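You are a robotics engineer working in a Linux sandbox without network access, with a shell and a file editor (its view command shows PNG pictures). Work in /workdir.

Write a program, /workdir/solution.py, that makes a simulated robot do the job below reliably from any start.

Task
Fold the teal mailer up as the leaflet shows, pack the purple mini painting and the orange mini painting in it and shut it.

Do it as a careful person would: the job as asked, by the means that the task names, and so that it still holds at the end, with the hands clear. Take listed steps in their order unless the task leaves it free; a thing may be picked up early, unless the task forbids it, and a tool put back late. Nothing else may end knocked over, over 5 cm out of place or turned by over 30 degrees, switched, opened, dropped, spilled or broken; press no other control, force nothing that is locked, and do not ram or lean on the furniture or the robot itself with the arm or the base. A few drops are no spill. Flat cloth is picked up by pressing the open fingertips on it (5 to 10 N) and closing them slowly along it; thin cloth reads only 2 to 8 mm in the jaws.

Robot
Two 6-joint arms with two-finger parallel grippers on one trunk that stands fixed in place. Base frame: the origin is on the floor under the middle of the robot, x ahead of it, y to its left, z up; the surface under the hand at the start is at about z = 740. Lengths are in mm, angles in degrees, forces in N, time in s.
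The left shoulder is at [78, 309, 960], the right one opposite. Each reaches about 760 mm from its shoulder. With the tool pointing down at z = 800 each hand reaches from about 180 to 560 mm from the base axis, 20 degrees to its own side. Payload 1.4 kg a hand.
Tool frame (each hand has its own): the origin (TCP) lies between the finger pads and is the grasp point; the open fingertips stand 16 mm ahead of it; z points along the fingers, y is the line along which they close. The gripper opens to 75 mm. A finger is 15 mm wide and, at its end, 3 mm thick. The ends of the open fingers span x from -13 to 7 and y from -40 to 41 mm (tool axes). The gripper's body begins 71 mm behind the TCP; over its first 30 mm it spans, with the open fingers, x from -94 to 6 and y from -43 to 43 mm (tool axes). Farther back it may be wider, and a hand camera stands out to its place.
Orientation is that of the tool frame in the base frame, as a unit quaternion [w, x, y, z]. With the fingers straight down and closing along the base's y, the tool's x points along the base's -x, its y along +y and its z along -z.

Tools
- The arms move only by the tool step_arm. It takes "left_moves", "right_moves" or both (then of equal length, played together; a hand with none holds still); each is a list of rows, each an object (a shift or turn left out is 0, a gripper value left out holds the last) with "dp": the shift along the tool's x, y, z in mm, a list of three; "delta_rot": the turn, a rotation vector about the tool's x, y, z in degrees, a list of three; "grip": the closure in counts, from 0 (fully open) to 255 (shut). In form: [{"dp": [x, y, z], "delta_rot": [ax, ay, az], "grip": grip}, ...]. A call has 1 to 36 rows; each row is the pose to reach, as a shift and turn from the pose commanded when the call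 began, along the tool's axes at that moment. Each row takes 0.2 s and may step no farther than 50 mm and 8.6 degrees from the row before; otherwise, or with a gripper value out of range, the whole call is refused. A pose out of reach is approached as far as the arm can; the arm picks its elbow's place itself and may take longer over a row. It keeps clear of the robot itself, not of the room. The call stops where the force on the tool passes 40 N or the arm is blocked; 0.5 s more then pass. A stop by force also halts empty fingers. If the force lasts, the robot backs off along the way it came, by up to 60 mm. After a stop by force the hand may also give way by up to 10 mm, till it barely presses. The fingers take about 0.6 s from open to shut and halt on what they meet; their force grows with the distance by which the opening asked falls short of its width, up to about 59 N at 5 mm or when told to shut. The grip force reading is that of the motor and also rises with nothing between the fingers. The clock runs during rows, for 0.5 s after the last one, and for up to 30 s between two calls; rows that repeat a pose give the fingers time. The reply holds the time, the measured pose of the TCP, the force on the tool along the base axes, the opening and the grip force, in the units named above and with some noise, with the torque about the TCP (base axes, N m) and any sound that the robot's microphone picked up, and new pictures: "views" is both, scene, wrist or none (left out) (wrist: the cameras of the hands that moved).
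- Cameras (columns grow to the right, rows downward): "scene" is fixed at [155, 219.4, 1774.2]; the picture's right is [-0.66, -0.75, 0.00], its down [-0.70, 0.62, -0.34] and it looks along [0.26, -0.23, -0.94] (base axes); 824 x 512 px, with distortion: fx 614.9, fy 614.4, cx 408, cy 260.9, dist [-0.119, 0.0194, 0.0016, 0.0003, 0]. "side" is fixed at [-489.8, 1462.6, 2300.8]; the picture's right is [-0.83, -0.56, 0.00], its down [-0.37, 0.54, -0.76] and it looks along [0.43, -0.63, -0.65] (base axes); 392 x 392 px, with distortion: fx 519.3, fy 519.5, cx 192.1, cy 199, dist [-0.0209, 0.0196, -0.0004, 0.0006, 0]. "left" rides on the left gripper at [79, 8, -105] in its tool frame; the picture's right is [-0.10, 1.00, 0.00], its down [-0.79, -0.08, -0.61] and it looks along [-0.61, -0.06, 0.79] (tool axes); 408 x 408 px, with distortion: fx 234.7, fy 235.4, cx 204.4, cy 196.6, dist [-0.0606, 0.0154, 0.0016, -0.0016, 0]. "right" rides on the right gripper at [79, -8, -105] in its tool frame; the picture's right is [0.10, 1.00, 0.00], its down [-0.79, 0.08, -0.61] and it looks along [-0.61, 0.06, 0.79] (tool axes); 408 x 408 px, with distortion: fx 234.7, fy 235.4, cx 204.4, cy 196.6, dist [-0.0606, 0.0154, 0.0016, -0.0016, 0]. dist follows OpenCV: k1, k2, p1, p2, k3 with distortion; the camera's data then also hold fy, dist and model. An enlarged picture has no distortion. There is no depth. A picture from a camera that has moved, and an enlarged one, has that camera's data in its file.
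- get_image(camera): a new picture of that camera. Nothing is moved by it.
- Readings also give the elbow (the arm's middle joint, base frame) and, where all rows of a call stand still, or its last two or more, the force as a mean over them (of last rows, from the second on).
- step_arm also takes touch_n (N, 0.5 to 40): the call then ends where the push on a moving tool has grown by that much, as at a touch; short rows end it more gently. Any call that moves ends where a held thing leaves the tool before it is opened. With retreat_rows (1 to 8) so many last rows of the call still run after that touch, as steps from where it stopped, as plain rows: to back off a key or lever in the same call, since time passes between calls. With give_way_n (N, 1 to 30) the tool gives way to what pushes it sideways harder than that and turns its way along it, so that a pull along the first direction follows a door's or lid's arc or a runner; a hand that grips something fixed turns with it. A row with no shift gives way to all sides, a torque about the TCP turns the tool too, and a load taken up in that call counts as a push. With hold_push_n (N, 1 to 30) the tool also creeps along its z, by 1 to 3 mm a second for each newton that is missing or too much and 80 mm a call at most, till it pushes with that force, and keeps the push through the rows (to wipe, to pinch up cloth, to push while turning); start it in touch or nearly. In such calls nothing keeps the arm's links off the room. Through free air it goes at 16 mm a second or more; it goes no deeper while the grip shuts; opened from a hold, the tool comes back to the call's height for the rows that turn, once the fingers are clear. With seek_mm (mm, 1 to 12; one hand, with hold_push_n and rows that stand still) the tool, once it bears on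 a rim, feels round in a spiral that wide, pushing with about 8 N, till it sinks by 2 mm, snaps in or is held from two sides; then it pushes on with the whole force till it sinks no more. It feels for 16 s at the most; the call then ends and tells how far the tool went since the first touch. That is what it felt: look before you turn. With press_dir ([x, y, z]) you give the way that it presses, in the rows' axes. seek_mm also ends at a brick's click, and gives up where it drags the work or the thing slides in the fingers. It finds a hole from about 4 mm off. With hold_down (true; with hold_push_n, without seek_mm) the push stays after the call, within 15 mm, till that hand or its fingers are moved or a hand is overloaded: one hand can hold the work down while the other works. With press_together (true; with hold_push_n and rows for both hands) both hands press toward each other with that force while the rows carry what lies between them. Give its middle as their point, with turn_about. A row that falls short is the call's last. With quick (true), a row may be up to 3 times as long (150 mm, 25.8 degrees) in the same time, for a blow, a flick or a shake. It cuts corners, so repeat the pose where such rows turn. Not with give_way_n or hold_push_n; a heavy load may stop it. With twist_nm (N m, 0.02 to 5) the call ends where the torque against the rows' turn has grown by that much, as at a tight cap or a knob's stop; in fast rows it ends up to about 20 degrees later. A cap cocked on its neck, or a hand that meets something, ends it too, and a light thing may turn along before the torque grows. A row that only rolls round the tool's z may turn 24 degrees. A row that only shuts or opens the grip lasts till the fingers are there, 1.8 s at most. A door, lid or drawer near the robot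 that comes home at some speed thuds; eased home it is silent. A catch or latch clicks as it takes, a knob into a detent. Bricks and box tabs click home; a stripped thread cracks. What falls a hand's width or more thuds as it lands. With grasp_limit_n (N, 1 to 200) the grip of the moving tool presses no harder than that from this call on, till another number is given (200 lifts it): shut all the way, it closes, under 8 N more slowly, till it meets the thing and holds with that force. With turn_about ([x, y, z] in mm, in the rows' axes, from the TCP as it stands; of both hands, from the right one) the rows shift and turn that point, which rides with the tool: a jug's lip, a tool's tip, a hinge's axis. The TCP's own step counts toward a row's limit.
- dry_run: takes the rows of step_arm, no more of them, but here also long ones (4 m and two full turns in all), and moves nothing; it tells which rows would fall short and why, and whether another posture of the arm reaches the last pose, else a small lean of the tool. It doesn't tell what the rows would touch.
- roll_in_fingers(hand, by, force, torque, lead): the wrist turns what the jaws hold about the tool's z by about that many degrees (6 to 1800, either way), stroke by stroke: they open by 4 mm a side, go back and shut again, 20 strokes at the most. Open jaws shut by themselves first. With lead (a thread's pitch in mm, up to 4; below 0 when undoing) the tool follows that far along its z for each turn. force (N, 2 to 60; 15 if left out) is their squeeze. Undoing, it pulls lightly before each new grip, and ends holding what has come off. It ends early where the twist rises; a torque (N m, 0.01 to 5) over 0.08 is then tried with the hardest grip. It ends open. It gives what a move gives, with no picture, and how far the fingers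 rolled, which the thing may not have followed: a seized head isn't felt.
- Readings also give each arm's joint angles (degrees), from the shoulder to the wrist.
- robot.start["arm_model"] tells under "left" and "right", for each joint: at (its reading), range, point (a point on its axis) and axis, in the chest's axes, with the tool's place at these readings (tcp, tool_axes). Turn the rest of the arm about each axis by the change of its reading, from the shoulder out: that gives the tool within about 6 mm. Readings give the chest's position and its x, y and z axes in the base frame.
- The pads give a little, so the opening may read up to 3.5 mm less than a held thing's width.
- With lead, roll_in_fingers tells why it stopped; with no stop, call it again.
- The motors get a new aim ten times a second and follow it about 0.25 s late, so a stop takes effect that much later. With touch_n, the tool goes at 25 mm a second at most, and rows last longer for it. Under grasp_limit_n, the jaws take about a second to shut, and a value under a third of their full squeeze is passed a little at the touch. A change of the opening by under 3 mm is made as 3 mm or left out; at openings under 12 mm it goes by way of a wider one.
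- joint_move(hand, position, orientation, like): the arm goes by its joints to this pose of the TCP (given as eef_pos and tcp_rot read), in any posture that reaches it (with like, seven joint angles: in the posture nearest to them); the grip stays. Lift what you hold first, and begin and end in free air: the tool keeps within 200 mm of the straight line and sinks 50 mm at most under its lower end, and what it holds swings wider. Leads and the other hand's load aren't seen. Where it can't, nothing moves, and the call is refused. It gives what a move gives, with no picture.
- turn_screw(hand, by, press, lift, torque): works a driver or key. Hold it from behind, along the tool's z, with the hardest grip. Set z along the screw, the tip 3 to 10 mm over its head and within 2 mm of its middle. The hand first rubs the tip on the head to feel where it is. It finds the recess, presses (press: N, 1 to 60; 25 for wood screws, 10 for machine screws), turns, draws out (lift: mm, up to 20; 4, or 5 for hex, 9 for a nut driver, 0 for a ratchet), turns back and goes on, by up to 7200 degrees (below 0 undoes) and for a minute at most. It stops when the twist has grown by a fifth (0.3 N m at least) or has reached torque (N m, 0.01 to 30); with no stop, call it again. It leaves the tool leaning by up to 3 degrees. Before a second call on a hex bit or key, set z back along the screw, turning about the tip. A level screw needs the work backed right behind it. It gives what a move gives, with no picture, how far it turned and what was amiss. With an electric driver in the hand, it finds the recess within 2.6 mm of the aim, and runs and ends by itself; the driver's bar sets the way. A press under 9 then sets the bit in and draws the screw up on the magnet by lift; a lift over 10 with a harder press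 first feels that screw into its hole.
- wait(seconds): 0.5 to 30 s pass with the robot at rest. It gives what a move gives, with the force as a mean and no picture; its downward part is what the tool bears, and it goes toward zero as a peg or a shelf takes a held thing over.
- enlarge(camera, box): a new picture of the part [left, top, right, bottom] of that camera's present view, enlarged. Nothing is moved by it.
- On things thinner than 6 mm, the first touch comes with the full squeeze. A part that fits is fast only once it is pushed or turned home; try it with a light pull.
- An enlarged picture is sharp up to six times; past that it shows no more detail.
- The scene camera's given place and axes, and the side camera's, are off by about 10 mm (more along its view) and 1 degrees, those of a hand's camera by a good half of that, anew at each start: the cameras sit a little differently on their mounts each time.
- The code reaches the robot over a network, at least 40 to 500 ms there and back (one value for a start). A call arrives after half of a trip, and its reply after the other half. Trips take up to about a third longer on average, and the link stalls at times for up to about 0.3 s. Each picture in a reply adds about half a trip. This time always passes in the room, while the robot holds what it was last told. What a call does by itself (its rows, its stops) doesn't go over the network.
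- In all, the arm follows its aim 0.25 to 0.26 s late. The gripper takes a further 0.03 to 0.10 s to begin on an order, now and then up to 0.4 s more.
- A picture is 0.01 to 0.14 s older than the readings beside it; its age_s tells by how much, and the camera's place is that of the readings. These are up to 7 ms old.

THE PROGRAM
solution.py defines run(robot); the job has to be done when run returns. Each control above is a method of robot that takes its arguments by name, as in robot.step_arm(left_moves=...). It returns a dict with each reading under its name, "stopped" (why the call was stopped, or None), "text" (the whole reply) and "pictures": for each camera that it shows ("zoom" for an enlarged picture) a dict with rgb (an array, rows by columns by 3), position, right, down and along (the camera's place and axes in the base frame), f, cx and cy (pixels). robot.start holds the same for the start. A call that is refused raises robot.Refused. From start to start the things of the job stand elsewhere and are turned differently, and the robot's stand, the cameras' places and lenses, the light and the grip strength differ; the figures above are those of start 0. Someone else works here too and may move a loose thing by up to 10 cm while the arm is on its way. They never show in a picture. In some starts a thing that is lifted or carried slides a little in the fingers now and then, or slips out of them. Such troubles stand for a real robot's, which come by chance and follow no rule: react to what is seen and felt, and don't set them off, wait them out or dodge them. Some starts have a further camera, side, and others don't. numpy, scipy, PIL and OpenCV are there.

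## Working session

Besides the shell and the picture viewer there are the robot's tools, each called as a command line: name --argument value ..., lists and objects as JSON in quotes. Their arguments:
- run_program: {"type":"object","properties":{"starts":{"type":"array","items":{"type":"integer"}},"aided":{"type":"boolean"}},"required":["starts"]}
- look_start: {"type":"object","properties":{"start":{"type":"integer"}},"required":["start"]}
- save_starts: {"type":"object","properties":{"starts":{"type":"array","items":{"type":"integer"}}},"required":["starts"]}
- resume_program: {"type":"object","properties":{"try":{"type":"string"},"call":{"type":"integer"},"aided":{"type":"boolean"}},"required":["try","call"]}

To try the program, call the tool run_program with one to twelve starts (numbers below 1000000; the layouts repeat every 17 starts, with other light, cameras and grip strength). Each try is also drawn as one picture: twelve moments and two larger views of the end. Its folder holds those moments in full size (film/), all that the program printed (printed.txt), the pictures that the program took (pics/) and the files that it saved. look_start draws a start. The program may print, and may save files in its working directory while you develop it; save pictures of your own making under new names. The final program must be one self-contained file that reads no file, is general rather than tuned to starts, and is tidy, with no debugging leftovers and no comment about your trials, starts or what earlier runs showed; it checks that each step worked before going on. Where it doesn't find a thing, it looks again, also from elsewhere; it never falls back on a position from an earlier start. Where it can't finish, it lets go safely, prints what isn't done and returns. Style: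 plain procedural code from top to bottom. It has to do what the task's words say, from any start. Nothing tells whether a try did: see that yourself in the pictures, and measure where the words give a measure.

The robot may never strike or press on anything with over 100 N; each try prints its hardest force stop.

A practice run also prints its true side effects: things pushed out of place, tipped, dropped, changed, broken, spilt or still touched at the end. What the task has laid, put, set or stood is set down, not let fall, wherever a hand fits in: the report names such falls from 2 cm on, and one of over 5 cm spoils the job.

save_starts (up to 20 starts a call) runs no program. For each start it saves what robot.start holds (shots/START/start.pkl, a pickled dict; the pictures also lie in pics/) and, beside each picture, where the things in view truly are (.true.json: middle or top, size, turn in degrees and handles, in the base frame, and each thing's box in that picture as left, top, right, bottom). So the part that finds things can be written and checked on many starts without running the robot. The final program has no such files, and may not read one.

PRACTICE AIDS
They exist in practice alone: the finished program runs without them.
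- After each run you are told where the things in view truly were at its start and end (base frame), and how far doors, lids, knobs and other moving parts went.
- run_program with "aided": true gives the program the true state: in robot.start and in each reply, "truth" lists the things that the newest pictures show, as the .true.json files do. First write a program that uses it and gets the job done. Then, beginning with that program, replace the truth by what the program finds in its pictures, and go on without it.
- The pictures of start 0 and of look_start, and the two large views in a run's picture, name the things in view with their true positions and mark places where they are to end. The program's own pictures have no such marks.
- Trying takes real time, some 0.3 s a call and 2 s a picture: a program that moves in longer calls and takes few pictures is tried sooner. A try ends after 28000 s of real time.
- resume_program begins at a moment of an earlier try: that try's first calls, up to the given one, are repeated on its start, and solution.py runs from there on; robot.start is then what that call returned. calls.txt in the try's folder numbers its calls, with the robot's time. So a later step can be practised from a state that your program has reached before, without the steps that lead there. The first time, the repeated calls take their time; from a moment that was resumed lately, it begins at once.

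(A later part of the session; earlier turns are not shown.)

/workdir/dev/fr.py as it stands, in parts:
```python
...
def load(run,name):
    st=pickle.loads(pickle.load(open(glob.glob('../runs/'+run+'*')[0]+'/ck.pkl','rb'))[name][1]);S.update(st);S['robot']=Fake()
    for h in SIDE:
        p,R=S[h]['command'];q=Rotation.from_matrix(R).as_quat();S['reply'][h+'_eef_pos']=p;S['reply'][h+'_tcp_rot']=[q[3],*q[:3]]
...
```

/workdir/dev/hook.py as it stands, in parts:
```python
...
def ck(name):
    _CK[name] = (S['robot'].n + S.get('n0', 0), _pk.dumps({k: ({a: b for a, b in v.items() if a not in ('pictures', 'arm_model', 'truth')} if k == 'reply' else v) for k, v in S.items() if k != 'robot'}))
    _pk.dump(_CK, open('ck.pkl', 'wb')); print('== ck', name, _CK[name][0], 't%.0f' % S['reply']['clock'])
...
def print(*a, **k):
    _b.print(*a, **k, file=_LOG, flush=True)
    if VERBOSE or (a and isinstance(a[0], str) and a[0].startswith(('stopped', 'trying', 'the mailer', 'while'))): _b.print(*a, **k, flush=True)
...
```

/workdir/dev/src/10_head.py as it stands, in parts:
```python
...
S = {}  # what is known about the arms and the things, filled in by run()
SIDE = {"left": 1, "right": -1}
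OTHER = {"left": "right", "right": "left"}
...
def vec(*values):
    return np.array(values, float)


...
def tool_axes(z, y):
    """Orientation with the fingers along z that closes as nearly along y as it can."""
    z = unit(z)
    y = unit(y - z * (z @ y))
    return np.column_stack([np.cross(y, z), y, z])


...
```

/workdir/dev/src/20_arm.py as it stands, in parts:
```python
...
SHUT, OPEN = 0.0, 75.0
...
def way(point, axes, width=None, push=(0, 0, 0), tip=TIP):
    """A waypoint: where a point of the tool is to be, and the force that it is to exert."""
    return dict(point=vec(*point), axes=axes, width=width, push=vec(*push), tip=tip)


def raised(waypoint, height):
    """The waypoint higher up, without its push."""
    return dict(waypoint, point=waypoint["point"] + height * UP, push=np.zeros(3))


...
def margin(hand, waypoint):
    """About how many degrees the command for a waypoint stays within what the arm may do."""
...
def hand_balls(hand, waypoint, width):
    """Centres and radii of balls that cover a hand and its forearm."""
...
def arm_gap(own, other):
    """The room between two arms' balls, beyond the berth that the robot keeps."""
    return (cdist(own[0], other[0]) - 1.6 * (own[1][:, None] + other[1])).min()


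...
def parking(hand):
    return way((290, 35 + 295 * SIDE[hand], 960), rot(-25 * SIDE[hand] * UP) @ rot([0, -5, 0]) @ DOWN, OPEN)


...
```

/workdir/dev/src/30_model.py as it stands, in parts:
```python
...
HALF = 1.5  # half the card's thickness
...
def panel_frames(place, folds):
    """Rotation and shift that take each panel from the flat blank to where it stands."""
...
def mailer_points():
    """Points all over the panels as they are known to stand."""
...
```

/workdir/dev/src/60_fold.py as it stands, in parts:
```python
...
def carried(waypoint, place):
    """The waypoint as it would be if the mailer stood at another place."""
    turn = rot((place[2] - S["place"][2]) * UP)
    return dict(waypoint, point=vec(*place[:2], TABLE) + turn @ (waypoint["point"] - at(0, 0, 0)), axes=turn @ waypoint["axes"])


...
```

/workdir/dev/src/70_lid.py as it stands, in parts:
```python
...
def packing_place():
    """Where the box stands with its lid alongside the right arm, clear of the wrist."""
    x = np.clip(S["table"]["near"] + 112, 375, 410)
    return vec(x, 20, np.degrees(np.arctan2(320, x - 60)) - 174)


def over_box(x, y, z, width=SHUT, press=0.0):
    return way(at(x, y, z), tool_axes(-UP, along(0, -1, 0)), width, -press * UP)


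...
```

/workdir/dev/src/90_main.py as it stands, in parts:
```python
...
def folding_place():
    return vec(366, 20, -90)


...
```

```bash
cd /workdir/dev; cat src/60_fold.py; cat sub.py mk.py
```

```text
# ---------------------------------------------------------------- folding
#
# Every move below is written for the right hand on the mailer's right side;
# for the left hand it is mirrored.

def sided(hand, x, y, z):
    """A direction of the mailer's frame, mirrored for the left hand."""
    return along(-SIDE[hand] * x, y, z)


def pose(hand, point, bearing, lean, roll, width=SHUT, push=(0, 0, 0), tip=TIP):
    """A waypoint whose wrist leans toward a bearing (0 is outward, 90 toward the lid).

    At roll 0 the hand's camera is on the upper side, at -90 on the side of lesser bearings.
    """
    toward = sided(hand, cos(bearing), sin(bearing), 0)
    axes = tool_axes(leaning(toward, lean), np.cross(UP, toward)) @ rot(-SIDE[hand] * roll * UP)
    return way(at(0, 0, 0) + sided(hand, *point), axes, width, sided(hand, *push), tip)


def wait(seconds):
    call("wait", seconds=seconds)


def carried(waypoint, place):
    """The waypoint as it would be if the mailer stood at another place."""
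    turn = rot((place[2] - S["place"][2]) * UP)
    return dict(waypoint, point=vec(*place[:2], TABLE) + turn @ (waypoint["point"] - at(0, 0, 0)), axes=turn @ waypoint["axes"])


def go_home(hand, width):
    """Go where the hand's camera sees the whole mailer from the side."""
    place = vec(*S["place"][:2], np.clip(S["place"][2], -90, -60))
    lookouts = [pose(hand, (185, y, 165), -15, 15, 155, width) for y in range(-int(np.clip(place[0] - 295, 45, 70)), -150, -15)]
    travel(hand, first_fit(hand, [carried(lookout, place) for lookout in lookouts]))


def look(hand, *loose):
    """Measure the mailer's place and the named folds afresh; the front wall is seen between the open fingers."""
    park(OTHER[hand])
    go_home(hand, OPEN if "front" in loose else SHUT)
    locate(hand, loose)
    SEEN(loose)


def pinch_up(hand, crease, edge, outward, angle, sense, hold=6):
    """Start a fold on a flat panel; returns about the angle at which it is left standing.

    One fingertip presses beside the crease while the other closes on the panel's edge;
    the hand then rolls about the crease. sense is 1 if the tool's y is to point outward.
    """
    width = np.linalg.norm(vec(*edge) - vec(*crease)) + 1.5
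    line = unit(sided(hand, *(vec(*edge) - vec(*crease)), 0))
    hinge = np.cross(sided(hand, *outward, 0), UP)
    sense *= -SIDE[hand]
    slip = np.zeros(3)

    def grip(turn, jaws, press, share=0.0, height=0.0, out=0.0):
        """The outer fingertip bears a share of the press."""
        tilt = np.interp(turn, (10, 34), (0, 8))
        axes = rot(hinge * turn) @ tool_axes(-UP, sense * line) @ rot([0, -tilt, 0])
        offset = vec(0, sense * share * width, 0)
        point = at(0, 0, 3 + height) + sided(hand, *edge, 0) + (out - width) * line + slip + axes @ offset
        return way(point, axes, jaws, -press * UP, vec(5, -sense * width / 2, 16) + offset)

    travel(hand, grip(-5, width, 0, 1, 55, 6))
    locate(hand)
    move({hand: [grip(-5, width, 0, 1, 9, 6)]})
    settle(hand)
    against = grip(-5, width, 2, 1, 2, -2)
    move({hand: [grip(-5, width, 0, 1, 3, 6), grip(-5, width, 2, 1, 2, 6), against]}, step=2.5)
    catch_up({hand: against["point"]}, (1, 1, 0))
    slip += (true_tip(hand) - grip(-5, width, 2, 1)["point"]) * (1, 1, 0)
    move({hand: [grip(-2, width, 3, .6), grip(-2, width, 20, .4)]}, step=3, turn=1)
    move({hand: [grip(-2, width - 12, 20, .4)]}, grasp_limit_n=8)
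    move({hand: [grip(-.5, width - 12, 20)]}, turn=.2)
    rep(hand)
    turns = [turn for turn in range(2, angle + 1, 2) if margin(hand, grip(turn, width, 20)) > 0]
    move({hand: [grip(turn, width - 12, 20) for turn in turns]}, turn=2, grasp_limit_n=11)
    caught = opening(hand) > width - 11
    wait(hold if caught else .5)
    DBG('pinch', hand)
    move({hand: [grip(turn, width - 12, 20) for turn in turns[len(turns) // 2:][::-1]]})
    last = turns[len(turns) // 2]
    move({hand: [grip(last, width + 6, 10), grip(last, width + 6, 0, height=3)]}, grasp_limit_n=200)
    move({hand: [backed(here(hand), 45)]}, step=10)
    return .4 * turns[-1] if caught else 0


def first_fit(hand, options):
    """The first waypoint that the arm reaches with ease, else the one that it reaches best."""
    def ease(waypoint):
        return min(margin(hand, waypoint), margin(hand, raised(waypoint, 30)), 5)

    return max(options, key=ease)


def hold_down(hand, waypoint):
    """Pin the card to the table with the shut fingers."""
    travel(hand, raised(waypoint, 45))
    move({hand: [raised(waypoint, 8)]})
    settle(hand)
    move({hand: [raised(waypoint, 0), waypoint]}, step=3)


def let_up(hand, height=45):
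    move({hand: [here(hand, push=-UP), here(hand, 8 * UP)]}, step=4)
    move({hand: [here(hand, (height - 8) * UP)]})


def behind(name, folds, x, y, force):
    """Point just behind a folded panel, given on the flat blank, and a push on the panel there."""
    axes, shift = panel_frames(np.zeros(3), folds)[name]
    return axes @ vec(x, y, HALF - 5) + shift - TABLE * UP, force * axes[:, 2]


def hold_side(hand, ys):
    """Pin a side wall that still lies flat."""
    hold_down(hand, first_fit(hand, [pose(hand, (146, y, 3), 0, 30, -90, push=(0, 0, -19)) for y in ys]))


def spatula(hand, point, bearing, lean, roll, push=(0, 0, 0), width=OPEN):
    """A waypoint for the tip of the lower finger of an open hand."""
    waypoint = pose(hand, point, bearing, lean, roll, width, push)
    return dict(waypoint, tip=vec(2, -np.sign(waypoint["axes"][2, 1]) * (width / 2 + 1.5), 16))


def back_lifter(angle, force=0.0, x=73):
    point, push = behind("back", {"back": angle}, x, np.interp(angle, (20, 60), (98, 104)), force)
    point[2] = max(point[2], 5)
    bearing, lean, roll = (np.interp(angle, (25, 50, 98), values) for values in ((-10, -10, 0), (66, 72, 72), (-90, -105, -145)))
    return spatula("right", point, bearing, lean, roll, push - (.15 * force, 0, 0))


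def lift_back_ear():
    S["folds"]["right back ear"] = pinch_up("right", (85, 82), (137.6, 82), (1, 0), 40, -1)


def softness(hand):
    """Matrix of how many mm the tool's tip gives way for each N."""
    arm = S[hand]
    torques = lever_arms(hand, arm_joints(hand, *arm["pose"])[0], arm["tip"])
    return 1000 * np.radians(torques.T @ (torques * (1 / STIFFNESS + FLEX)[:, None]))


def sweep(hand, pusher, angles, most=8, slack=5):
    """Push a panel round its crease, as hard as it takes for the fingertip to keep to its arc.

    The fingertip may stick to the card within slack of its place before it is dragged along.
    """
    force, drag = 1.0, np.zeros(3)
    for angle in angles:
        for _ in range(3):
            waypoint = pusher(angle, 0)
            normal = unit(pusher(angle, 1)["push"] - waypoint["push"])
            drag -= normal * (normal @ drag)
            drag *= min(1 - slack / 15, (1 + .6 * force) / (np.linalg.norm(drag) + 1e-6))
            move({hand: [dict(waypoint, push=waypoint["push"] + force * normal + drag)]}, step=6)
            lag = waypoint["point"] - true_tip(hand)
            behind_by = lag @ normal
            aside = lag - behind_by * normal
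            lag -= aside * min(1, slack / (np.linalg.norm(aside) + 1e-6))
            more = .7 * np.linalg.solve(softness(hand) + np.eye(3), lag)
            force, drag = np.clip(force + more @ normal, 0, most), drag + more
            DBG2(angle, force, hand)
            if behind_by < 5 or force == most:
                break
        if behind_by > 25:
            raise Trouble("a panel would not give way")


def on_panel(name, folds, x, y, slant, width, push=(0, 0, 0), hand="right"):
    """A waypoint that has a panel between the jaws at a point of the flat blank, the wrist toward a bearing."""
    axes, shift = panel_frames(S["place"], folds)[name]
    back = axes @ vec(-SIDE[hand] * cos(slant), sin(slant), 0)
    return way(axes @ vec(-SIDE[hand] * x, y, HALF) + shift, tool_axes(-back, -SIDE[hand] * axes[:, 2]), width, push)


def start_back_wall():
    """Take the back wall by its ear and bend it off the table."""
    def grip(angle, width, x=100, ear=32, down=0):
        return on_panel("right back ear", {"back": angle, "right back ear": ear}, x, 92, 10, width, -down * UP)

    entry = spatula("right", (150, 90, 5), 5, 60, -90, width=40)
    travel("right", raised(entry, 70))
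    move({"right": [entry]})
    settle("right")
    move({"right": [spatula("right", (103, 91, 6), 10, 60, -90, width=40)]}, step=6)
    move({"right": [grip(0, width) for width in (30, 20, 10, 3)]}, step=3)
    move({"right": [grip(0, SHUT)]}, dwell=3, grasp_limit_n=GRIP)
    DBG('grip', 'right')
    move({"right": [grip(angle, SHUT, down=min(3, angle / 8)) for angle in range(5, 56, 5)]}, turn=3)
    wait(6)
    DBG('held', 'right')
    move({"right": [grip(angle, SHUT, down=(angle - 25) / 10) for angle in range(50, 24, -5)]})
    move({"right": [grip(25, 24)]}, dwell=2, grasp_limit_n=200)
    move({"right": [grip(25, 24, x=170)]})
    S["folds"].update({"back": 24, "right back ear": 14})
    DBG('rest')


def stand_back_wall():
    """Lift the back wall by a finger slid under it."""
    hold_down("left", pose("left", (22, -10, 3), -35, 20, 150, push=(0, 0, -19)))
    first = max(5, S["folds"]["back"] - 12)
    travel("right", raised(back_lifter(first, x=160), 70))
    move({"right": [back_lifter(first, x=160)]})
    settle("right")
    move({"right": [back_lifter(first)]}, step=6)
    DBG('in', 'right')
    sweep("right", back_lifter, np.linspace(first + 14, 100, 10))
    wait(6)
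    DBG('held', 'right', 'left')
    move({"right": [back_lifter(angle) for angle in range(90, 44, -5)]}, step=8)
    move({"right": [here("right", along(90, 0, 10))]})
    let_up("left")
    S["folds"]["back"] = 55
    DBG('rest')


def back_pusher(angle, force=0.0, out=0):
    """Pushes high up, on the lid and its wing, where little force does it."""
    x, radius, bearing, lean = (np.interp(angle, (50, 75, 100, 125, 145), values) for values in (
        (104, 102, 88, 66, 58), (98, 112, 118, 114, 106), (0, 6, 15, 20, 20), (70, 68, 60, 45, 35)))
    point, push = behind("back", {"back": angle}, x + out, 56.5 + radius, force)
    return pose("right", point, bearing, lean, -90, push=push)


def front_pusher(angle, force=0.0, out=0):
    """Comes in aslant and clear of the table, into which the finger would dig if it were driven straight ahead."""
    radius, lean = (np.interp(angle, (8, 36, 85, 143), values) for values in ((50, 52, 49, 47), (56, 57, 56, 48)))
    point, push = behind("front", {"front": angle}, 52, -56.5 - radius, force)
    return spatula("right", (point[0] - out, point[1] - out, max(point[2], 7)), -45, lean, 108, push)


def start_front_wall():
    S["folds"]["front"] = pinch_up("right", (72, -56.5), (72, -119.3), (0, -1), 50, 1, hold=10)


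def crease_front_wall():
    """Bend the front wall far over by a finger slid under its edge, well clear of the ear: bent, that would block it."""
    hold_down("left", pose("left", (0, 32, 3), 0, 42, -165, push=(0, -2, -15)))
    first = max(0, S["folds"]["front"] - 14)
    entry = front_pusher(first, out=21)
    travel("right", raised(entry, 60))
    move({"right": [entry]}, step=12)
    settle("right")
    move({"right": [front_pusher(first)]}, step=4)
    catch_up({"right": front_pusher(first)["point"]}, (1, 1, 0), 12)
    DBG('in', 'right')
    sweep("right", front_pusher, np.linspace(first + 14, 146, 15))
    wait(8)
    DBG('held', 'right', 'left')
    move({"right": [front_pusher(angle) for angle in range(140, 69, -5)]}, step=8)
    move({"right": [here("right", along(25, -5, 50))]})
    let_up("left")
    S["folds"]["front"] = 82
    DBG('rest')


def crease_back_wall():
    """Bend the back wall far over, so that it springs back to upright."""
    hold_side("left", range(-40, 41, 20))
    first = max(30, int(S["folds"]["back"]) - 10)
    travel("right", raised(back_pusher(first, out=50), 40))
    move({"right": [back_pusher(first, out=50), back_pusher(first)]}, step=10)
    DBG('in', 'right')
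    sweep("right", back_pusher, np.linspace(first + 15, 144, 11), most=2)
    wait(8)
    DBG('held', 'right', 'left')
    move({"right": [back_pusher(angle) for angle in range(140, 74, -5)]}, step=12)
    move({"right": [here("right", along(70, 0, 20))]})
    let_up("left")
    S["folds"]["back"] = 84
    DBG('rest')


def ear_pusher(hand, end):
    name = "right %s ear" % end
    slants = {"back": ((15, 12, 0, -15, -30, -45), (58,) * 6, (-76,) * 6),
              "front": ((-62, -50, -30, -18, -12, 0), (30, 36, 44, 46, 46, 46), (-82, -70, -60, -60, -58, -42))}[end]

    def pusher(angle, force=0.0):
        folds = {end: S["folds"][end] + 6 * cos(angle), name: angle}
        point, push = behind(name, folds, np.interp(angle, (0, 45), (128, 125)), 84 if end == "back" else -84, force)
        return pose(hand, point, *(np.interp(angle, (0, 45, 75, 100, 125, 155), values) for values in slants), push=push)

    return pusher


def fold_ear(hand, end):
    """Bend an ear far into the box, so that it springs back to the side's line."""
    name, pusher = "%s %s ear" % (hand, end), ear_pusher(hand, end)
    first = S["folds"].get(name, 0) - 14
    travel(hand, backed(pusher(first), 20))
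    move({hand: [pusher(first)]}, step=10)
    sweep(hand, pusher, np.linspace(first + 24, 158, 9), most=2.5)
    wait(4)
    move({hand: [pusher(angle) for angle in range(150, 69, -10)]}, step=12)
    move({hand: [backed(here(hand), 40)]})
    S["folds"].update({name: 90, end: min(S["folds"][end], 66)})
    DBG('rest')


def side_folds(outer, over, hand="right"):
    """Folds of a side whose inner wall is turned by an angle against its outer wall."""
    top = np.interp(over, (20, 60, 180), (0, 22, 90))
    return {hand + " outer": outer, hand + " top": top, hand + " inner": over - top}


def straddling(hand, lean, tilt):
    """Orientation that closes across a side wall, the wrist leaning outward and tilted toward the front."""
    wrist = sided(hand, sin(lean) * cos(tilt), -sin(tilt), cos(lean) * cos(tilt))
    return tool_axes(-wrist, SIDE[hand] * sided(hand, cos(lean), 0, -sin(lean)))


def side_roller(hand, backing=96):
    """The upper fingertip lifts a side and turns it over; the lower one then backs the outer wall, at a distance from the middle."""
    def pusher(angle, force=0.0):
        outer, over = (np.interp(angle, (0, 20, 42, 68, 94, 120, 146, 166, 271), values) for values in (
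            (0, 0, 12, 30, 50, 70, 88, 91, 91), (0, 20, 30, 38, 44, 50, 58, 75, 180)))
        x, y = np.interp(angle, (120, 166, 271), (198, 191, 202)), np.interp(angle, (42, 120, 200, 260), (0, -15, -15, -10))
        upper, push = behind("right inner", side_folds(outer, over), x, y, force)
        upper[2] = max(upper[2], 2)
        lean = np.interp(angle, (20, 94, 146, 166, 190, 213, 236, 259), (53, 58, 54, 45, 31, 20, 10, 0))
        axes = straddling(hand, lean, np.interp(angle, (42, 146, 180), (8, 30, 33)))
        width = min(np.interp(angle, (68, 120), (SHUT, 58)), (backing - upper[0]) / cos(lean) - 3 if angle > 146 else OPEN)
        tip = vec(2, -SIDE[hand] * (width / 2 + 1.5), 16)
        return way(at(0, 0, 0) + sided(hand, *upper), axes, width, sided(hand, *push), tip)

    return pusher


def clamp(hand, waypoint, distance, squeeze=GRIP):
    """Close the jaws on a standing panel, coming from a distance along the fingers."""
    travel(hand, backed(waypoint, distance))
    move({hand: [waypoint]}, step=12)
    move({hand: [dict(waypoint, width=SHUT)]}, dwell=4, grasp_limit_n=squeeze)
    if opening(hand) < .8:
        raise Trouble("the %s hand missed the card" % hand)


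def bear_down(hand, press):
    """Press the mailer on the table by the panel that the hand holds."""
    move({hand: [here(hand, push=-press * UP)]})


def let_go(hand, distance=50, rise=0):
    open_up(hand, 32)
    move({hand: [raised(backed(here(hand), distance), rise)]})


def front_grip(hands, places):
    """A hand that can follow the standing front wall to all the places, and its grip beside the notch."""
    def ease(option):
        hand, grasp = option
        parked = hand_balls(OTHER[hand], parking(OTHER[hand]), OPEN)
        waypoints = [raised(carried(grasp, place), z) for place in places for z in (0, 40)]
        return min(min(margin(hand, w), 8 + arm_gap(hand_balls(hand, w, 40), parked) / 2) for w in waypoints)

    axes, shift = panel_frames(S["place"], {"front": np.clip(fold("front"), 76, 87)})["front"]
    return max(((hand, way(axes @ vec(-28 * sense, -98, HALF) + shift, tool_axes(axes[:, 1], sense * axes[:, 2]), 40))
                for hand in hands for sense in (1, -1)), key=ease)


def shift_mailer(goal, hands=SIDE, leeway=8):
    """Slide the mailer to a place by its front wall, or by the back wall's ear while the front wall is down."""
    for _ in range(5):
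        x, y, turn = S["place"] - goal
        if -8 < x < leeway and abs(y) < 22 and abs(wrap(turn)) < 5:
            return
        places = np.linspace(S["place"], vec(*goal[:2], S["place"][2] + wrap(goal[2] - S["place"][2])), 6)
        if fold("front") > 64 or fold("back") > 64 or fold("right back ear") > 45:
            hand, grasp = front_grip(hands, places)
        else:
            slant = np.interp(fold("back"), (36, 64), (1, 17))
            hand, grasp = "right", on_panel("right back ear", {"back": fold("back"), "right back ear": 32}, 114, 92, slant, 46)
        park(OTHER[hand])
        clamp(hand, grasp, 50)
        path = [dict(carried(grasp, place), width=SHUT, push=-UP) for place in places]
        move({hand: path}, step=8)
        catch_up({hand: path[-1]["point"]}, (1, 1, 0), 15)
        let_go(hand)
        S["place"] = places[-1]
        look(hand, *([] if locked("right") else ["front", "back"]))
    raise Trouble("the mailer could not be slid into place")


def locked(hand):
    return hand in S["locked"]


def right_walls():
    """Set the end walls upright again, after folding their ears has leant them outward."""
    _, grasp = front_grip(["left"], [S["place"]])
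    park("right")
    clamp("left", grasp, 45)
    turn, hinge = rot(along(-1, 0, 0) * (90 - np.clip(fold("front"), 76, 87))), at(0, -56.5, HALF)
    move({"left": [way(hinge + turn @ (grasp["point"] - hinge), turn @ grasp["axes"], SHUT, -8 * UP)]})
    S["folds"]["front"] = 88
    travel("right", back_pusher(50, out=50))
    move({"right": [back_pusher(50), back_pusher(75, .4), back_pusher(98, .8)]}, step=9, dwell=3)
    DBG('held', 'right')
    move({"right": [back_pusher(76), back_pusher(76, out=60)]}, step=12)
    let_go("left")
    S["folds"].update(front=81, back=81)


def lid_holder(hand, back, width, press=0.0, tipped=0.0):
    """A waypoint that holds the lid by an upper corner, the box tipped toward this hand."""
    turn, edge = rot(np.cross(UP, sided(hand, 1, 0, 0)) * tipped), at(0, 0, 0) + sided(hand, 88, 0, 0)
    folds = {"back": min(back, 90), "lid": max(back - 90, 0)}
    level = on_panel("lid", folds, 60, 208, 20, width, -press * UP, hand)
    return dict(level, point=edge + turn @ (level["point"] - edge), axes=turn @ level["axes"])


def hold_lid(hand):
    """Hold the box by its lid, leaning back so far that a side can pass the lid's wing."""
    clamp(hand, lid_holder(hand, fold("back"), 50), 85, 30)
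    move({hand: [lid_holder(hand, 86, SHUT, 3)]}, step=5)
    S["folds"]["back"] = 86


def side_grip(hand, x, lean, width, press=0.0):
    """A waypoint with a rolled side between the jaws, low down."""
    return way(at(0, 0, 0) + sided(hand, x, -8, 21), straddling(hand, lean, 33), width, -press * UP)


def seat_tabs(hand):
    """Squeeze a rolled side and rock it: outward that lifts its tabs over the base, inward it drives them into their slots."""
    clicks = S["clicks"]
    move({hand: [side_grip(hand, 79, 0, 20), side_grip(hand, 81, 4, 12)]}, turn=2, grasp_limit_n=25)
    for lean, force in ((8, 25), (13, 32), (17, 40)):
        move({hand: [side_grip(hand, 83, lean, SHUT)]}, turn=2, dwell=3, grasp_limit_n=force)
        move({hand: [side_grip(hand, 85, -3, SHUT)]}, turn=2, dwell=1)
        rep(hand)
        if opening(hand) < 11:
            break
    truth('squeezed')
    for _ in range(3):
        for lean in (-15, -22):
            if S["clicks"] < clicks + 2:
                move({hand: [side_grip(hand, 83 - .35 * lean, lean, SHUT, 9)]}, turn=2, dwell=2, grasp_limit_n=40)
                DBG('rocked', hand)
        if S["clicks"] >= clicks + 2:
            break
        move({hand: [side_grip(hand, 86, -12, 18, 2), side_grip(hand, 85, -6, 15), side_grip(hand, 85, 0, 12)]}, turn=2)
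        move({hand: [side_grip(hand, 85, 0, SHUT)]}, dwell=3)
    move({hand: [side_grip(hand, 85, 0, SHUT)]}, turn=3, dwell=1)


def press_side(hand):
    """Let go of a side and press on its top, which sets its tabs deeper."""
    wall = true_tip(hand)
    top = way(wall + sided(hand, 0, -10, TABLE + 67 - wall[2]), straddling(hand, 0, 26), SHUT)
    force = next((force for force in (19, 16, 13) if margin(hand, dict(top, push=-force * UP)) > .5), 10)
    open_up(hand, 24)
    move({hand: [dict(raised(top, 14), width=24)]}, step=10)
    move({hand: [raised(top, 6)]}, dwell=2)
    settle(hand)
    move({hand: [top, dict(top, push=-5 * UP)]}, step=3, dwell=1)
    if true_tip(hand)[2] > TABLE + 60:
        move({hand: [dict(top, push=-force * UP)]}, dwell=2)
    DBG('pressed %d' % force, hand)
    let_up(hand)


def raise_side(hand):
    """Tip the box by its lid so that a finger gets under a side, and lift that till its inner wall has passed the lid's wing."""
    holder, roller = OTHER[hand], side_roller(hand)

    def low(x, z):
        return dict(roller(0), point=at(0, 0, 0) + sided(hand, x, 0, z))

    travel(hand, low(240, 40))
    hold_lid(holder)
    move({hand: [low(238, 6)], holder: [lid_holder(holder, 86, SHUT, 0, 7)]}, step=8, turn=2)
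    settle(hand)
    DBG('tipped', holder)
    move({hand: [low(203, 5)]}, step=6)
    move({hand: [roller(34, .5)], holder: [lid_holder(holder, 86, SHUT, 1)]}, step=5, turn=2)
    move({holder: [lid_holder(holder, 86, SHUT, 6)]})
    S["folds"].update(side_folds(15, 20, hand))
    sweep(hand, roller, np.linspace(46, 152, 10), most=6, slack=0)
    DBG('passed', hand)


def roll_side(hand):
    """Raise a side, roll its inner wall over the ears and lock its tabs in the base, from whatever state it is in."""
    holder, clicks = OTHER[hand], S["clicks"]
    rolled, sprung = fold(hand + " outer") > 75, fold(hand + " inner") > 45
    roller = side_roller(hand, 91 if sprung else 96)
    if rolled or sprung:
        entry = side_grip(hand, 76, 0, 40) if rolled else roller(152)
        travel(hand, dict(entry, point=entry["point"] + sided(hand, *((0, -10, 65) if rolled else (55, 0, -15)))))
        hold_lid(holder)
        move({hand: [entry], holder: [lid_holder(holder, 86, SHUT, 6)]}, step=6)
        DBG('entered', hand)
    else:
        raise_side(hand)
    move({holder: [lid_holder(holder, 90 if locked(holder) else 94, SHUT, 6)]}, step=5)
    if not rolled:
        sweep(hand, roller, np.linspace(164, 200, 4), most=5, slack=0)
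        S["folds"].update(side_folds(50, 107, hand))
        sweep(hand, roller, np.linspace(212, 259, 5), most=5, slack=0)
        DBG('rolled', hand)
    try:
        seat_tabs(hand)
        press_side(hand)
    finally:
        if S["clicks"] > clicks:
            S["locked"].add(hand)
            S["folds"].update(side_folds(90, 180, hand), front=88, back=90)
    let_go(holder, 85)
    DBG('rest')
def sub(f,a,b,n=1):
    f='/workdir/dev/src/'+{'h':'10_head','a':'20_arm','m':'30_model','v':'40_vision','p':'50_handle','f':'60_fold','l':'70_lid','j':'90_main'}.get(f,f)+'.py'
    s=open(f).read();assert a in s,a;open(f,'w').write(s.replace(a,b) if n==0 else s.replace(a,b,n))
def between(f,a,b,new):
    f='/workdir/dev/src/'+{'h':'10_head','a':'20_arm','m':'30_model','v':'40_vision','p':'50_handle','f':'60_fold','l':'70_lid','j':'90_main'}.get(f,f)+'.py'
    s=open(f).read();i=s.index(a);j=s.index(b,i+1) if b else len(s);open(f,'w').write(s[:i]+new+s[j:])
"""mk.py exp.py [run:checkpoint]"""
import sys,glob,pickle,os
os.chdir('/workdir/dev')
src=''.join(open(f).read() for f in sorted(glob.glob('src/*.py')))
if len(sys.argv)>1:
    res='None'
    if len(sys.argv)>2:
        n,name=sys.argv[2].split(':');d=glob.glob('/workdir/runs/%s*'%n.zfill(3))[0];c=pickle.load(open(d+'/ck.pkl','rb'))[name];res=repr(c);print('resume',os.path.basename(d),'call',c[0])
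    src+='\nRESUME='+res+'\n'+open('hook.py').read().replace('WD_SECONDS',os.environ.get('WD','2400'))+open(sys.argv[1]).read()
compile(src,'solution.py','exec');open('../solution.py','w').write(src)
```

```bash
cd /workdir/runs; grep -l slipped */log.txt; for d in 08[0-9]_* 09[0-9]_*; do [ -f $d/log.txt ] || continue; python3 - "$d" <<'EOF'
import sys,re
d=sys.argv[1];t=open(d+'/log.txt').read()
c={int(a):int(b) for a,b in re.findall(r'== ck s(\d+) (\d+)',t)}
if 0 in c and 2 in c: print(d,[c[i]-c[i-1] for i in (1,2,11,12) if i in c], re.findall(r'in_box (\[.*?\])',t))
EOF
done; grep -n "trying\|out of reach\|>>" 099_start67/log.txt | head; grep -B12 -A6 "trying" 099_start67/log.txt | sed -E 's/ (LBE|LFE|RBE|RFE|LIW|LOW|RIW|ROW|LWTp|RWTp)=[0-9]+//g;s/\[[0-9]*:F[^]]*\]/./g' | cut -c1-250
```

```text
099_start64/log.txt
084_start19 [19, 19, 33, 26] []
084_start21 [19, 19, 37, 26] []
084_start22 [19, 22, 37, 26] []
084_start24 [21, 19] []
084_start25 [19, 18, 49, 25] []
084_start37 [21, 19, 36, 24] []
084_start44 [19, 49, 36, 26] []
084_start49 [19, 19, 37, 26] []
088_start26 [37, 17] []
088_start28 [19, 21, 39, 27] []
088_start29 [19, 18, 38, 25] []
088_start30 [20, 22, 48, 21] []
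088_start36 [31, 19, 38, 27] []
088_start40 [20, 19] []
088_start41 [19, 19, 37, 51] []
088_start54 [19, 19, 38, 27] []
099_start58 [32, 19, 38, 27] ['[-0.9 -0.6 -0.3  2.7]', '[ 0.4 -2.5  1.   1.7]']
099_start59 [18, 19, 39, 51] ['[ 1.1 -1.   0.   2.4]', '[15.8 -6.8  0.5  2.2]', '[ 0.2 -2.5  0.3  1.7]']
099_start61 [17, 46, 37, 27] ['[-0.7 -4.1  1.2  1.8]', '[ 2.4 -1.1  0.4  1.9]']
099_start63 [19, 19, 39, 39] ['[-2.8 -5.8 -0.5  2.2]', '[-3.2 -5.5  0.9  1.8]']
099_start64 [19, 19, 60, 27] ['[ 0.3 -9.6 -0.8  1.7]', '[-2.5 -7.1  1.6  1.1]']
099_start65 [40, 20, 38, 27] ['[-3.5 -2.4 -0.6  2.4]', '[ 1.2 -3.7 -0.7  1.8]']
099_start66 [32, 21, 38, 27] ['[-0.7 -4.7  0.3  1.5]', '[-1.9 -4.8  2.   1.5]']
099_start67 [20, 42, 38, 27] ['[ 1.4 -3.2  0.4  2. ]', '[-1.8 -5.3  1.2  1.2]']
099_start68 [19, 19, 38, 27] ['[ 2.2 -2.5 -0.7  2.4]', '[ 0.7 -3.1  1.2  1.4]']
099_start69 [25, 20, 39, 40] ['[ 1.2 -3.8 -0.3  2.4]', '[ 1.4 -3.7 -2.2  5.8]']
5:  >> stopped in row 3 (right hand): the held thing left the tool; the commanded pose is now the measured one
111:[26:F1.6 e2,-3,-6][34:F2.4 e2,-3,-9][34:F2.9 e2,-4,-7][42:F3.4 e1,-4,-9][51:F4.0 e1,-4,-10][59:F4.6 e3,-2,-11][67:F5.1 e5,-1,-10][75:F5.4 e8,0,-9]  >> right hand out of reach, approached as far as the arm can: row 1 (row 1: the arm would meet the other arm; short by 4.0 mm and 2.0 degrees)
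112:trying again, as a move was cut short: out of reach
190:  >> heard: click, click
210:  >> heard: click, click
  see [356.3  25.  -86.4] {'back': 1, 'right back ear': 18}
  T439 seen box [349.0, 32.0, 742.0] -85.0 0
   t455 r [95.6 91.9 14.2] e[-2.1 -0.1  4.8] o2.5/22.7
  T455 grip box [348.0, 47.0, 743.0] -84.0 1
   t467 r [98.1 64.3 36.4] e[ 0.4 -6.1  1.2] o2.5/22.8
  T467 held box [345.0, 47.0, 741.0] -86.0 0 BW=50
  T473 rest box [347.0, 47.0, 741.0] -84.0 0 BW=23
  see [355.2  39.4 -86.1] {'back': 24, 'right back ear': 24}
  T477 seen box [347.0, 47.0, 741.0] -84.0 0 BW=23
   t504 r [74.4 97.5  5.1] e[ 1.4 -0.7 -0.1] o75.0/0.0
  T504 in box [347.0, 47.0, 741.0] -84.0 0 BW=23
........  >> right hand out of reach, approached as far as the arm can: row 1 (row 1: the arm would meet the other arm; short by 4.0 mm and 2.0 degrees)
trying again, as a move was cut short: out of reach
  see [346.   36.1 -89.5] {'back': 33, 'right back ear': 23}
  T536 seen box [338.0, 43.0, 741.0] -88.0 0 BW=33
   t562 r [73.6 97.3 10.6] e[ 0.6  0.2 -1.2] o75.0/0.0
  T562 in box [338.0, 43.0, 741.0] -88.0 0 BW=33
..............   t582 r [79.9 57.5 45.9] e[ 6.9  4.3 -3.2] o75.0/0.1 l [-25.7 -11.8   4.2] e[-3.7 -1.8  1.2] o0.0/40.8
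  T582 held box [338.0, 43.0, 741.0] -88.0 0 BW=96 L=-4 RLW=-12
```

```bash
cd /workdir/runs; grep -B6 -A10 "slipped" 099_start64/log.txt | sed -E 's/ (LBE|LFE|RBE|RFE|LIW|LOW|RIW|ROW|LWTp|RWTp)=[0-9]+//g;s/\[[0-9]*:F[^]]*\]/./g' | cut -c1-250; grep -n "left the tool" 0[89]*/log.txt | awk -F: '{print $1, $2}' | tr '\n' ';'; echo; for d in 099_start{58,61,65,66,67}; do echo $d; sed -n '1,8p' $d/log.txt | cut -c1-160; done
```

```text
===== locking the left side real 1139 cpu 42 
  see [364.6  15.2 -89.6] {}
  T1047 seen box [353.0, 19.0, 741.0] -89.0 0 BW=90 FW=89 RLW=-6
  see [ 371.1   22.6 -128.9] {}
  T1066 seen box [362.0, 28.0, 741.0] -128.0 0 BW=90 FW=89 RLW=-6
  >> stopped in row 11 (right hand): the held thing left the tool; the commanded pose is now the measured one
the purple painting slipped out of the fingers
  T1096 packed box [362.0, 28.0, 741.0] -128.0 0 BW=90 FW=89 RLW=-6
  see [ 371.8   22.9 -128.9] {}
  T1098 seen box [362.0, 28.0, 741.0] -128.0 0 BW=90 FW=89 RLW=-6
  in_box [ 0.3 -9.6 -0.8  1.7]
  T1132 packed box [359.0, 30.0, 741.0] -128.0 0 BW=90 FW=89 RLW=-6
== ck s11 647 t1132
===== packing the purple painting real 1213 cpu 45 
  see [ 368.3   24.8 -129.3] {}
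  T1134 seen box [359.0, 30.0, 741.0] -128.0 0 BW=90 FW=89 RLW=-6
  in_box [-2.5 -7.1  1.6  1.1]
084_start19/log.txt 62;084_start22/log.txt 53;084_start25/log.txt 55;084_start25/log.txt 56;084_start37/log.txt 66;088_start26/log.txt 3;088_start26/log.txt 162;088_start26/log.txt 171;088_start29/log.txt 65;088_start30/log.txt 52;088_start36/log.txt 100;088_start40/log.txt 75;095_start26/log.txt 15;095_start26/log.txt 18;095_start26/log.txt 21;095_start26/log.txt 34;095_start26/log.txt 37;095_start26/log.txt 42;095_start26/log.txt 45;095_start26/log.txt 48;095_start26/log.txt 69;095_start26/log.txt 72;095_start26/log.txt 95;095_start26/log.txt 100;097_start26/log.txt 15;099_start58/log.txt 68;099_start59/log.txt 65;099_start64/log.txt 163;099_start65/log.txt 47;099_start66/log.txt 32;099_start67/log.txt 5;099_start69/log.txt 68;
099_start58
== ck s0 47 t79
===== finding the mailer real 60 cpu 10 {'near': np.float64(195.0), 'far': np.float64(755.0), 'right': np.float64(-455.0)}
== ck s1 79 t122
===== laying the purple painting aside real 84 cpu 10 
== ck s2 98 t149
===== laying the orange painting aside real 101 cpu 11 
  slide from [ 321.2  192.3 -106.9] to [350.  20. -90.]
  plan [(array([-110.,  126.,    0.]), 15, 14), (array([110., 126.,   0.]), 15, 14)]
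099_start61
== ck s0 48 t89
===== finding the mailer real 63 cpu 9 {'near': np.float64(135.0), 'far': np.float64(690.0), 'right': np.float64(-535.0)}
== ck s1 65 t116
===== laying the purple painting aside real 80 cpu 10 
== ck s2 111 t195
===== laying the orange painting aside real 129 cpu 10 
  slide from [371.4   4.  -62.5] to [350.  20. -90.]
  plan [(array([-150.,   70.,    0.]), 15, 14), (array([150., -70.,   0.]), 15, 14)]
099_start65
== ck s0 48 t68
===== finding the mailer real 54 cpu 9 {'near': np.float64(175.0), 'far': np.float64(650.0), 'right': np.float64(-425.0)}
== ck s1 88 t111
===== laying the purple painting aside real 82 cpu 10 
== ck s2 108 t137
===== laying the orange painting aside real 101 cpu 10 
  slide from [354.9 303.2 -96.7] to [350.  20. -90.]
  plan [(array([-150.,   70.,    0.]), 15, 14), (array([150., -70.,   0.]), 15, 14)]
099_start66
== ck s0 48 t80
===== finding the mailer real 55 cpu 9 {'near': np.float64(260.0), 'far': np.float64(780.0), 'right': np.float64(-590.0)}
== ck s1 80 t133
===== laying the purple painting aside real 86 cpu 9 
== ck s2 101 t157
===== laying the orange painting aside real 102 cpu 10 
  slide from [408.3  41.7 -92.8] to [350.  20. -90.]
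  plan [(array([-150.,  -70.,    0.]), 15, 14), (array([150.,  70.,   0.]), 15, 14)]
099_start67
== ck s0 48 t74
===== finding the mailer real 60 cpu 10 {'near': np.float64(270.0), 'far': np.float64(810.0), 'right': np.float64(-445.0)}
== ck s1 68 t96
===== laying the purple painting aside real 76 cpu 10 
  >> stopped in row 3 (right hand): the held thing left the tool; the commanded pose is now the measured one
== ck s2 110 t153
===== laying the orange painting aside real 111 cpu 11 
  slide from [500.9  66.9  10.6] to [350.  20. -90.]
```

```bash
cd /workdir/dev; cat fr.py | head -30; grep -n 'S\[colour\]\|S\["purple"\]' src/*; cat > /tmp/t.py <<'EOF'
import glob,pickle,numpy as np
exec(''.join(open(f).read() for f in sorted(glob.glob('/workdir/dev/src/*.py'))))
np.set_printoptions(precision=1,suppress=True,linewidth=200)
S.update(pickle.loads(pickle.load(open('/workdir/runs/099_start69/ck.pkl','rb'))['s11'][1]))
def gap(h,w,width):
    c,r=hand_balls(h,w,width);return (cdist(c,mailer_points())-r[:,None]).min()
for near in (170,260,290):
    S['table']['near']=near;S['place']=packing_place();print(S['place'])
    for z in (88,100,110):
        print(' z',z,[(round(margin('right',w)),round(gap('right',w,51))) for w in [over_box(*p,z,51) for p in ((250,20),(230,-8),(150,-6),(80,-4),(14,-2))]])
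for place in ((457,124,-129),(440,20,-128),(376,120,-128),(470,20,-90),(366,120,-90),(366,-80,-90),(300,20,-90),(300,20,-128),(376,-80,-128)):
    S['place']=vec(*place);out=[]
    for h in SIDE:
        places=np.linspace(S['place'],packing_place() if place[2]<-100 else folding_place(),6)
        for sense in (1,-1):
            axes, shift = panel_frames(S["place"], {"front": 87})["front"]
            g=way(axes @ vec(-28 * sense, -98, HALF) + shift, tool_axes(axes[:, 1], sense * axes[:, 2]), 40)
            parked = hand_balls(OTHER[h], parking(OTHER[h]), OPEN)
            out.append((h[0],sense,[round(min(min(margin(h,w),8+arm_gap(hand_balls(h,w,40),parked)/2) for w in [raised(carried(g,p),z) for z in (0,40)])) for p in places]))
    print(place,*out)
EOF
python3 /tmp/t.py
```

```text
"""replay a step from a checkpoint without physics: fr.py run ck"""
from fake import *
Fake.stop=2.5
LIM['arm']=25
def load(run,name):
    st=pickle.loads(pickle.load(open(glob.glob('../runs/'+run+'*')[0]+'/ck.pkl','rb'))[name][1]);S.update(st);S['robot']=Fake()
    for h in SIDE:
        p,R=S[h]['command'];q=Rotation.from_matrix(R).as_quat();S['reply'][h+'_eef_pos']=p;S['reply'][h+'_tcp_rot']=[q[3],*q[:3]]
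def show(): print('; '.join(f'{k[0]} {k[1]} {k[2]} {v[0]} {v[1]}' for k,v in LOW.items()));LOW.clear()
if __name__=='__main__':
    load('074_start2','s10');look('right');print(packing_place());shift_mailer(packing_place(),['right']);show()
src/50_handle.py:85:            S[colour] = place
[ 375.    20.  -128.5]
 z 88 [(11, 21), (9, 20), (21, 12), (32, 10), (20, 8)]
 z 100 [(14, 27), (12, 25), (24, 12), (30, 10), (18, 8)]
 z 110 [(17, 33), (15, 32), (25, 13), (28, 10), (16, 8)]
[ 375.    20.  -128.5]
 z 88 [(11, 21), (9, 20), (21, 12), (32, 10), (20, 8)]
 z 100 [(14, 27), (12, 25), (24, 12), (30, 10), (18, 8)]
 z 110 [(17, 33), (15, 32), (25, 13), (28, 10), (16, 8)]
[ 402.    20.  -130.9]
 z 88 [(16, 21), (13, 20), (29, 12), (29, 10), (14, 8)]
 z 100 [(18, 27), (16, 25), (30, 12), (27, 10), (11, 8)]
 z 110 [(21, 33), (19, 32), (32, 13), (25, 10), (9, 8)]
(457, 124, -129) ('l', 1, [15, 18, 22, 25, 28, 31]) ('l', -1, [39, 39, 39, 37, 33, 30]) ('r', 1, [-59, -59, -59, -59, -59, -60]) ('r', -1, [-76, -54, -31, -9, 12, 20])
(440, 20, -128) ('l', 1, [31, 31, 31, 31, 31, 31]) ('l', -1, [30, 30, 30, 30, 30, 30]) ('r', 1, [-58, -59, -60, -62, -61, -60]) ('r', -1, [13, 15, 16, 18, 19, 20])
(376, 120, -128) ('l', 1, [24, 26, 27, 29, 30, 31]) ('l', -1, [30, 32, 34, 33, 32, 30]) ('r', 1, [-53, -54, -55, -57, -58, -60]) ('r', -1, [-29, -15, -3, 11, 16, 20])
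(470, 20, -90) ('l', 1, [27, 29, 32, 34, 32, 25]) ('l', -1, [-9, -11, -13, -15, -17, -20]) ('r', 1, [-13, -15, -17, -19, -21, -24]) ('r', -1, [24, 27, 30, 32, 32, 25])
(366, 120, -90) ('l', 1, [25, 25, 25, 25, 25, 25]) ('l', -1, [-6, -9, -12, -15, -17, -20]) ('r', 1, [-31, -30, -29, -27, -26, -24]) ('r', -1, [-4, 5, 14, 24, 25, 25])
(366, -80, -90) ('l', 1, [-16, -8, 1, 11, 21, 25]) ('l', -1, [-29, -27, -26, -24, -22, -20]) ('r', 1, [-12, -15, -17, -20, -22, -24]) ('r', -1, [26, 25, 25, 25, 25, 25])
(300, 20, -90) ('l', 1, [4, 8, 12, 17, 21, 25]) ('l', -1, [-29, -27, -25, -23, -21, -20]) ('r', 1, [-32, -30, -29, -27, -25, -24]) ('r', -1, [3, 7, 11, 16, 20, 25])
(300, 20, -128) ('l', 1, [2, 9, 16, 22, 29, 31]) ('l', -1, [6, 13, 20, 25, 28, 30]) ('r', 1, [-51, -53, -55, -56, -58, -60]) ('r', -1, [4, 11, 18, 25, 23, 20])
(376, -80, -128) ('l', 1, [4, 15, 26, 32, 34, 31]) ('l', -1, [14, 17, 20, 23, 27, 30]) ('r', 1, [-55, -57, -59, -61, -61, -60]) ('r', -1, [30, 32, 32, 28, 25, 20])
```

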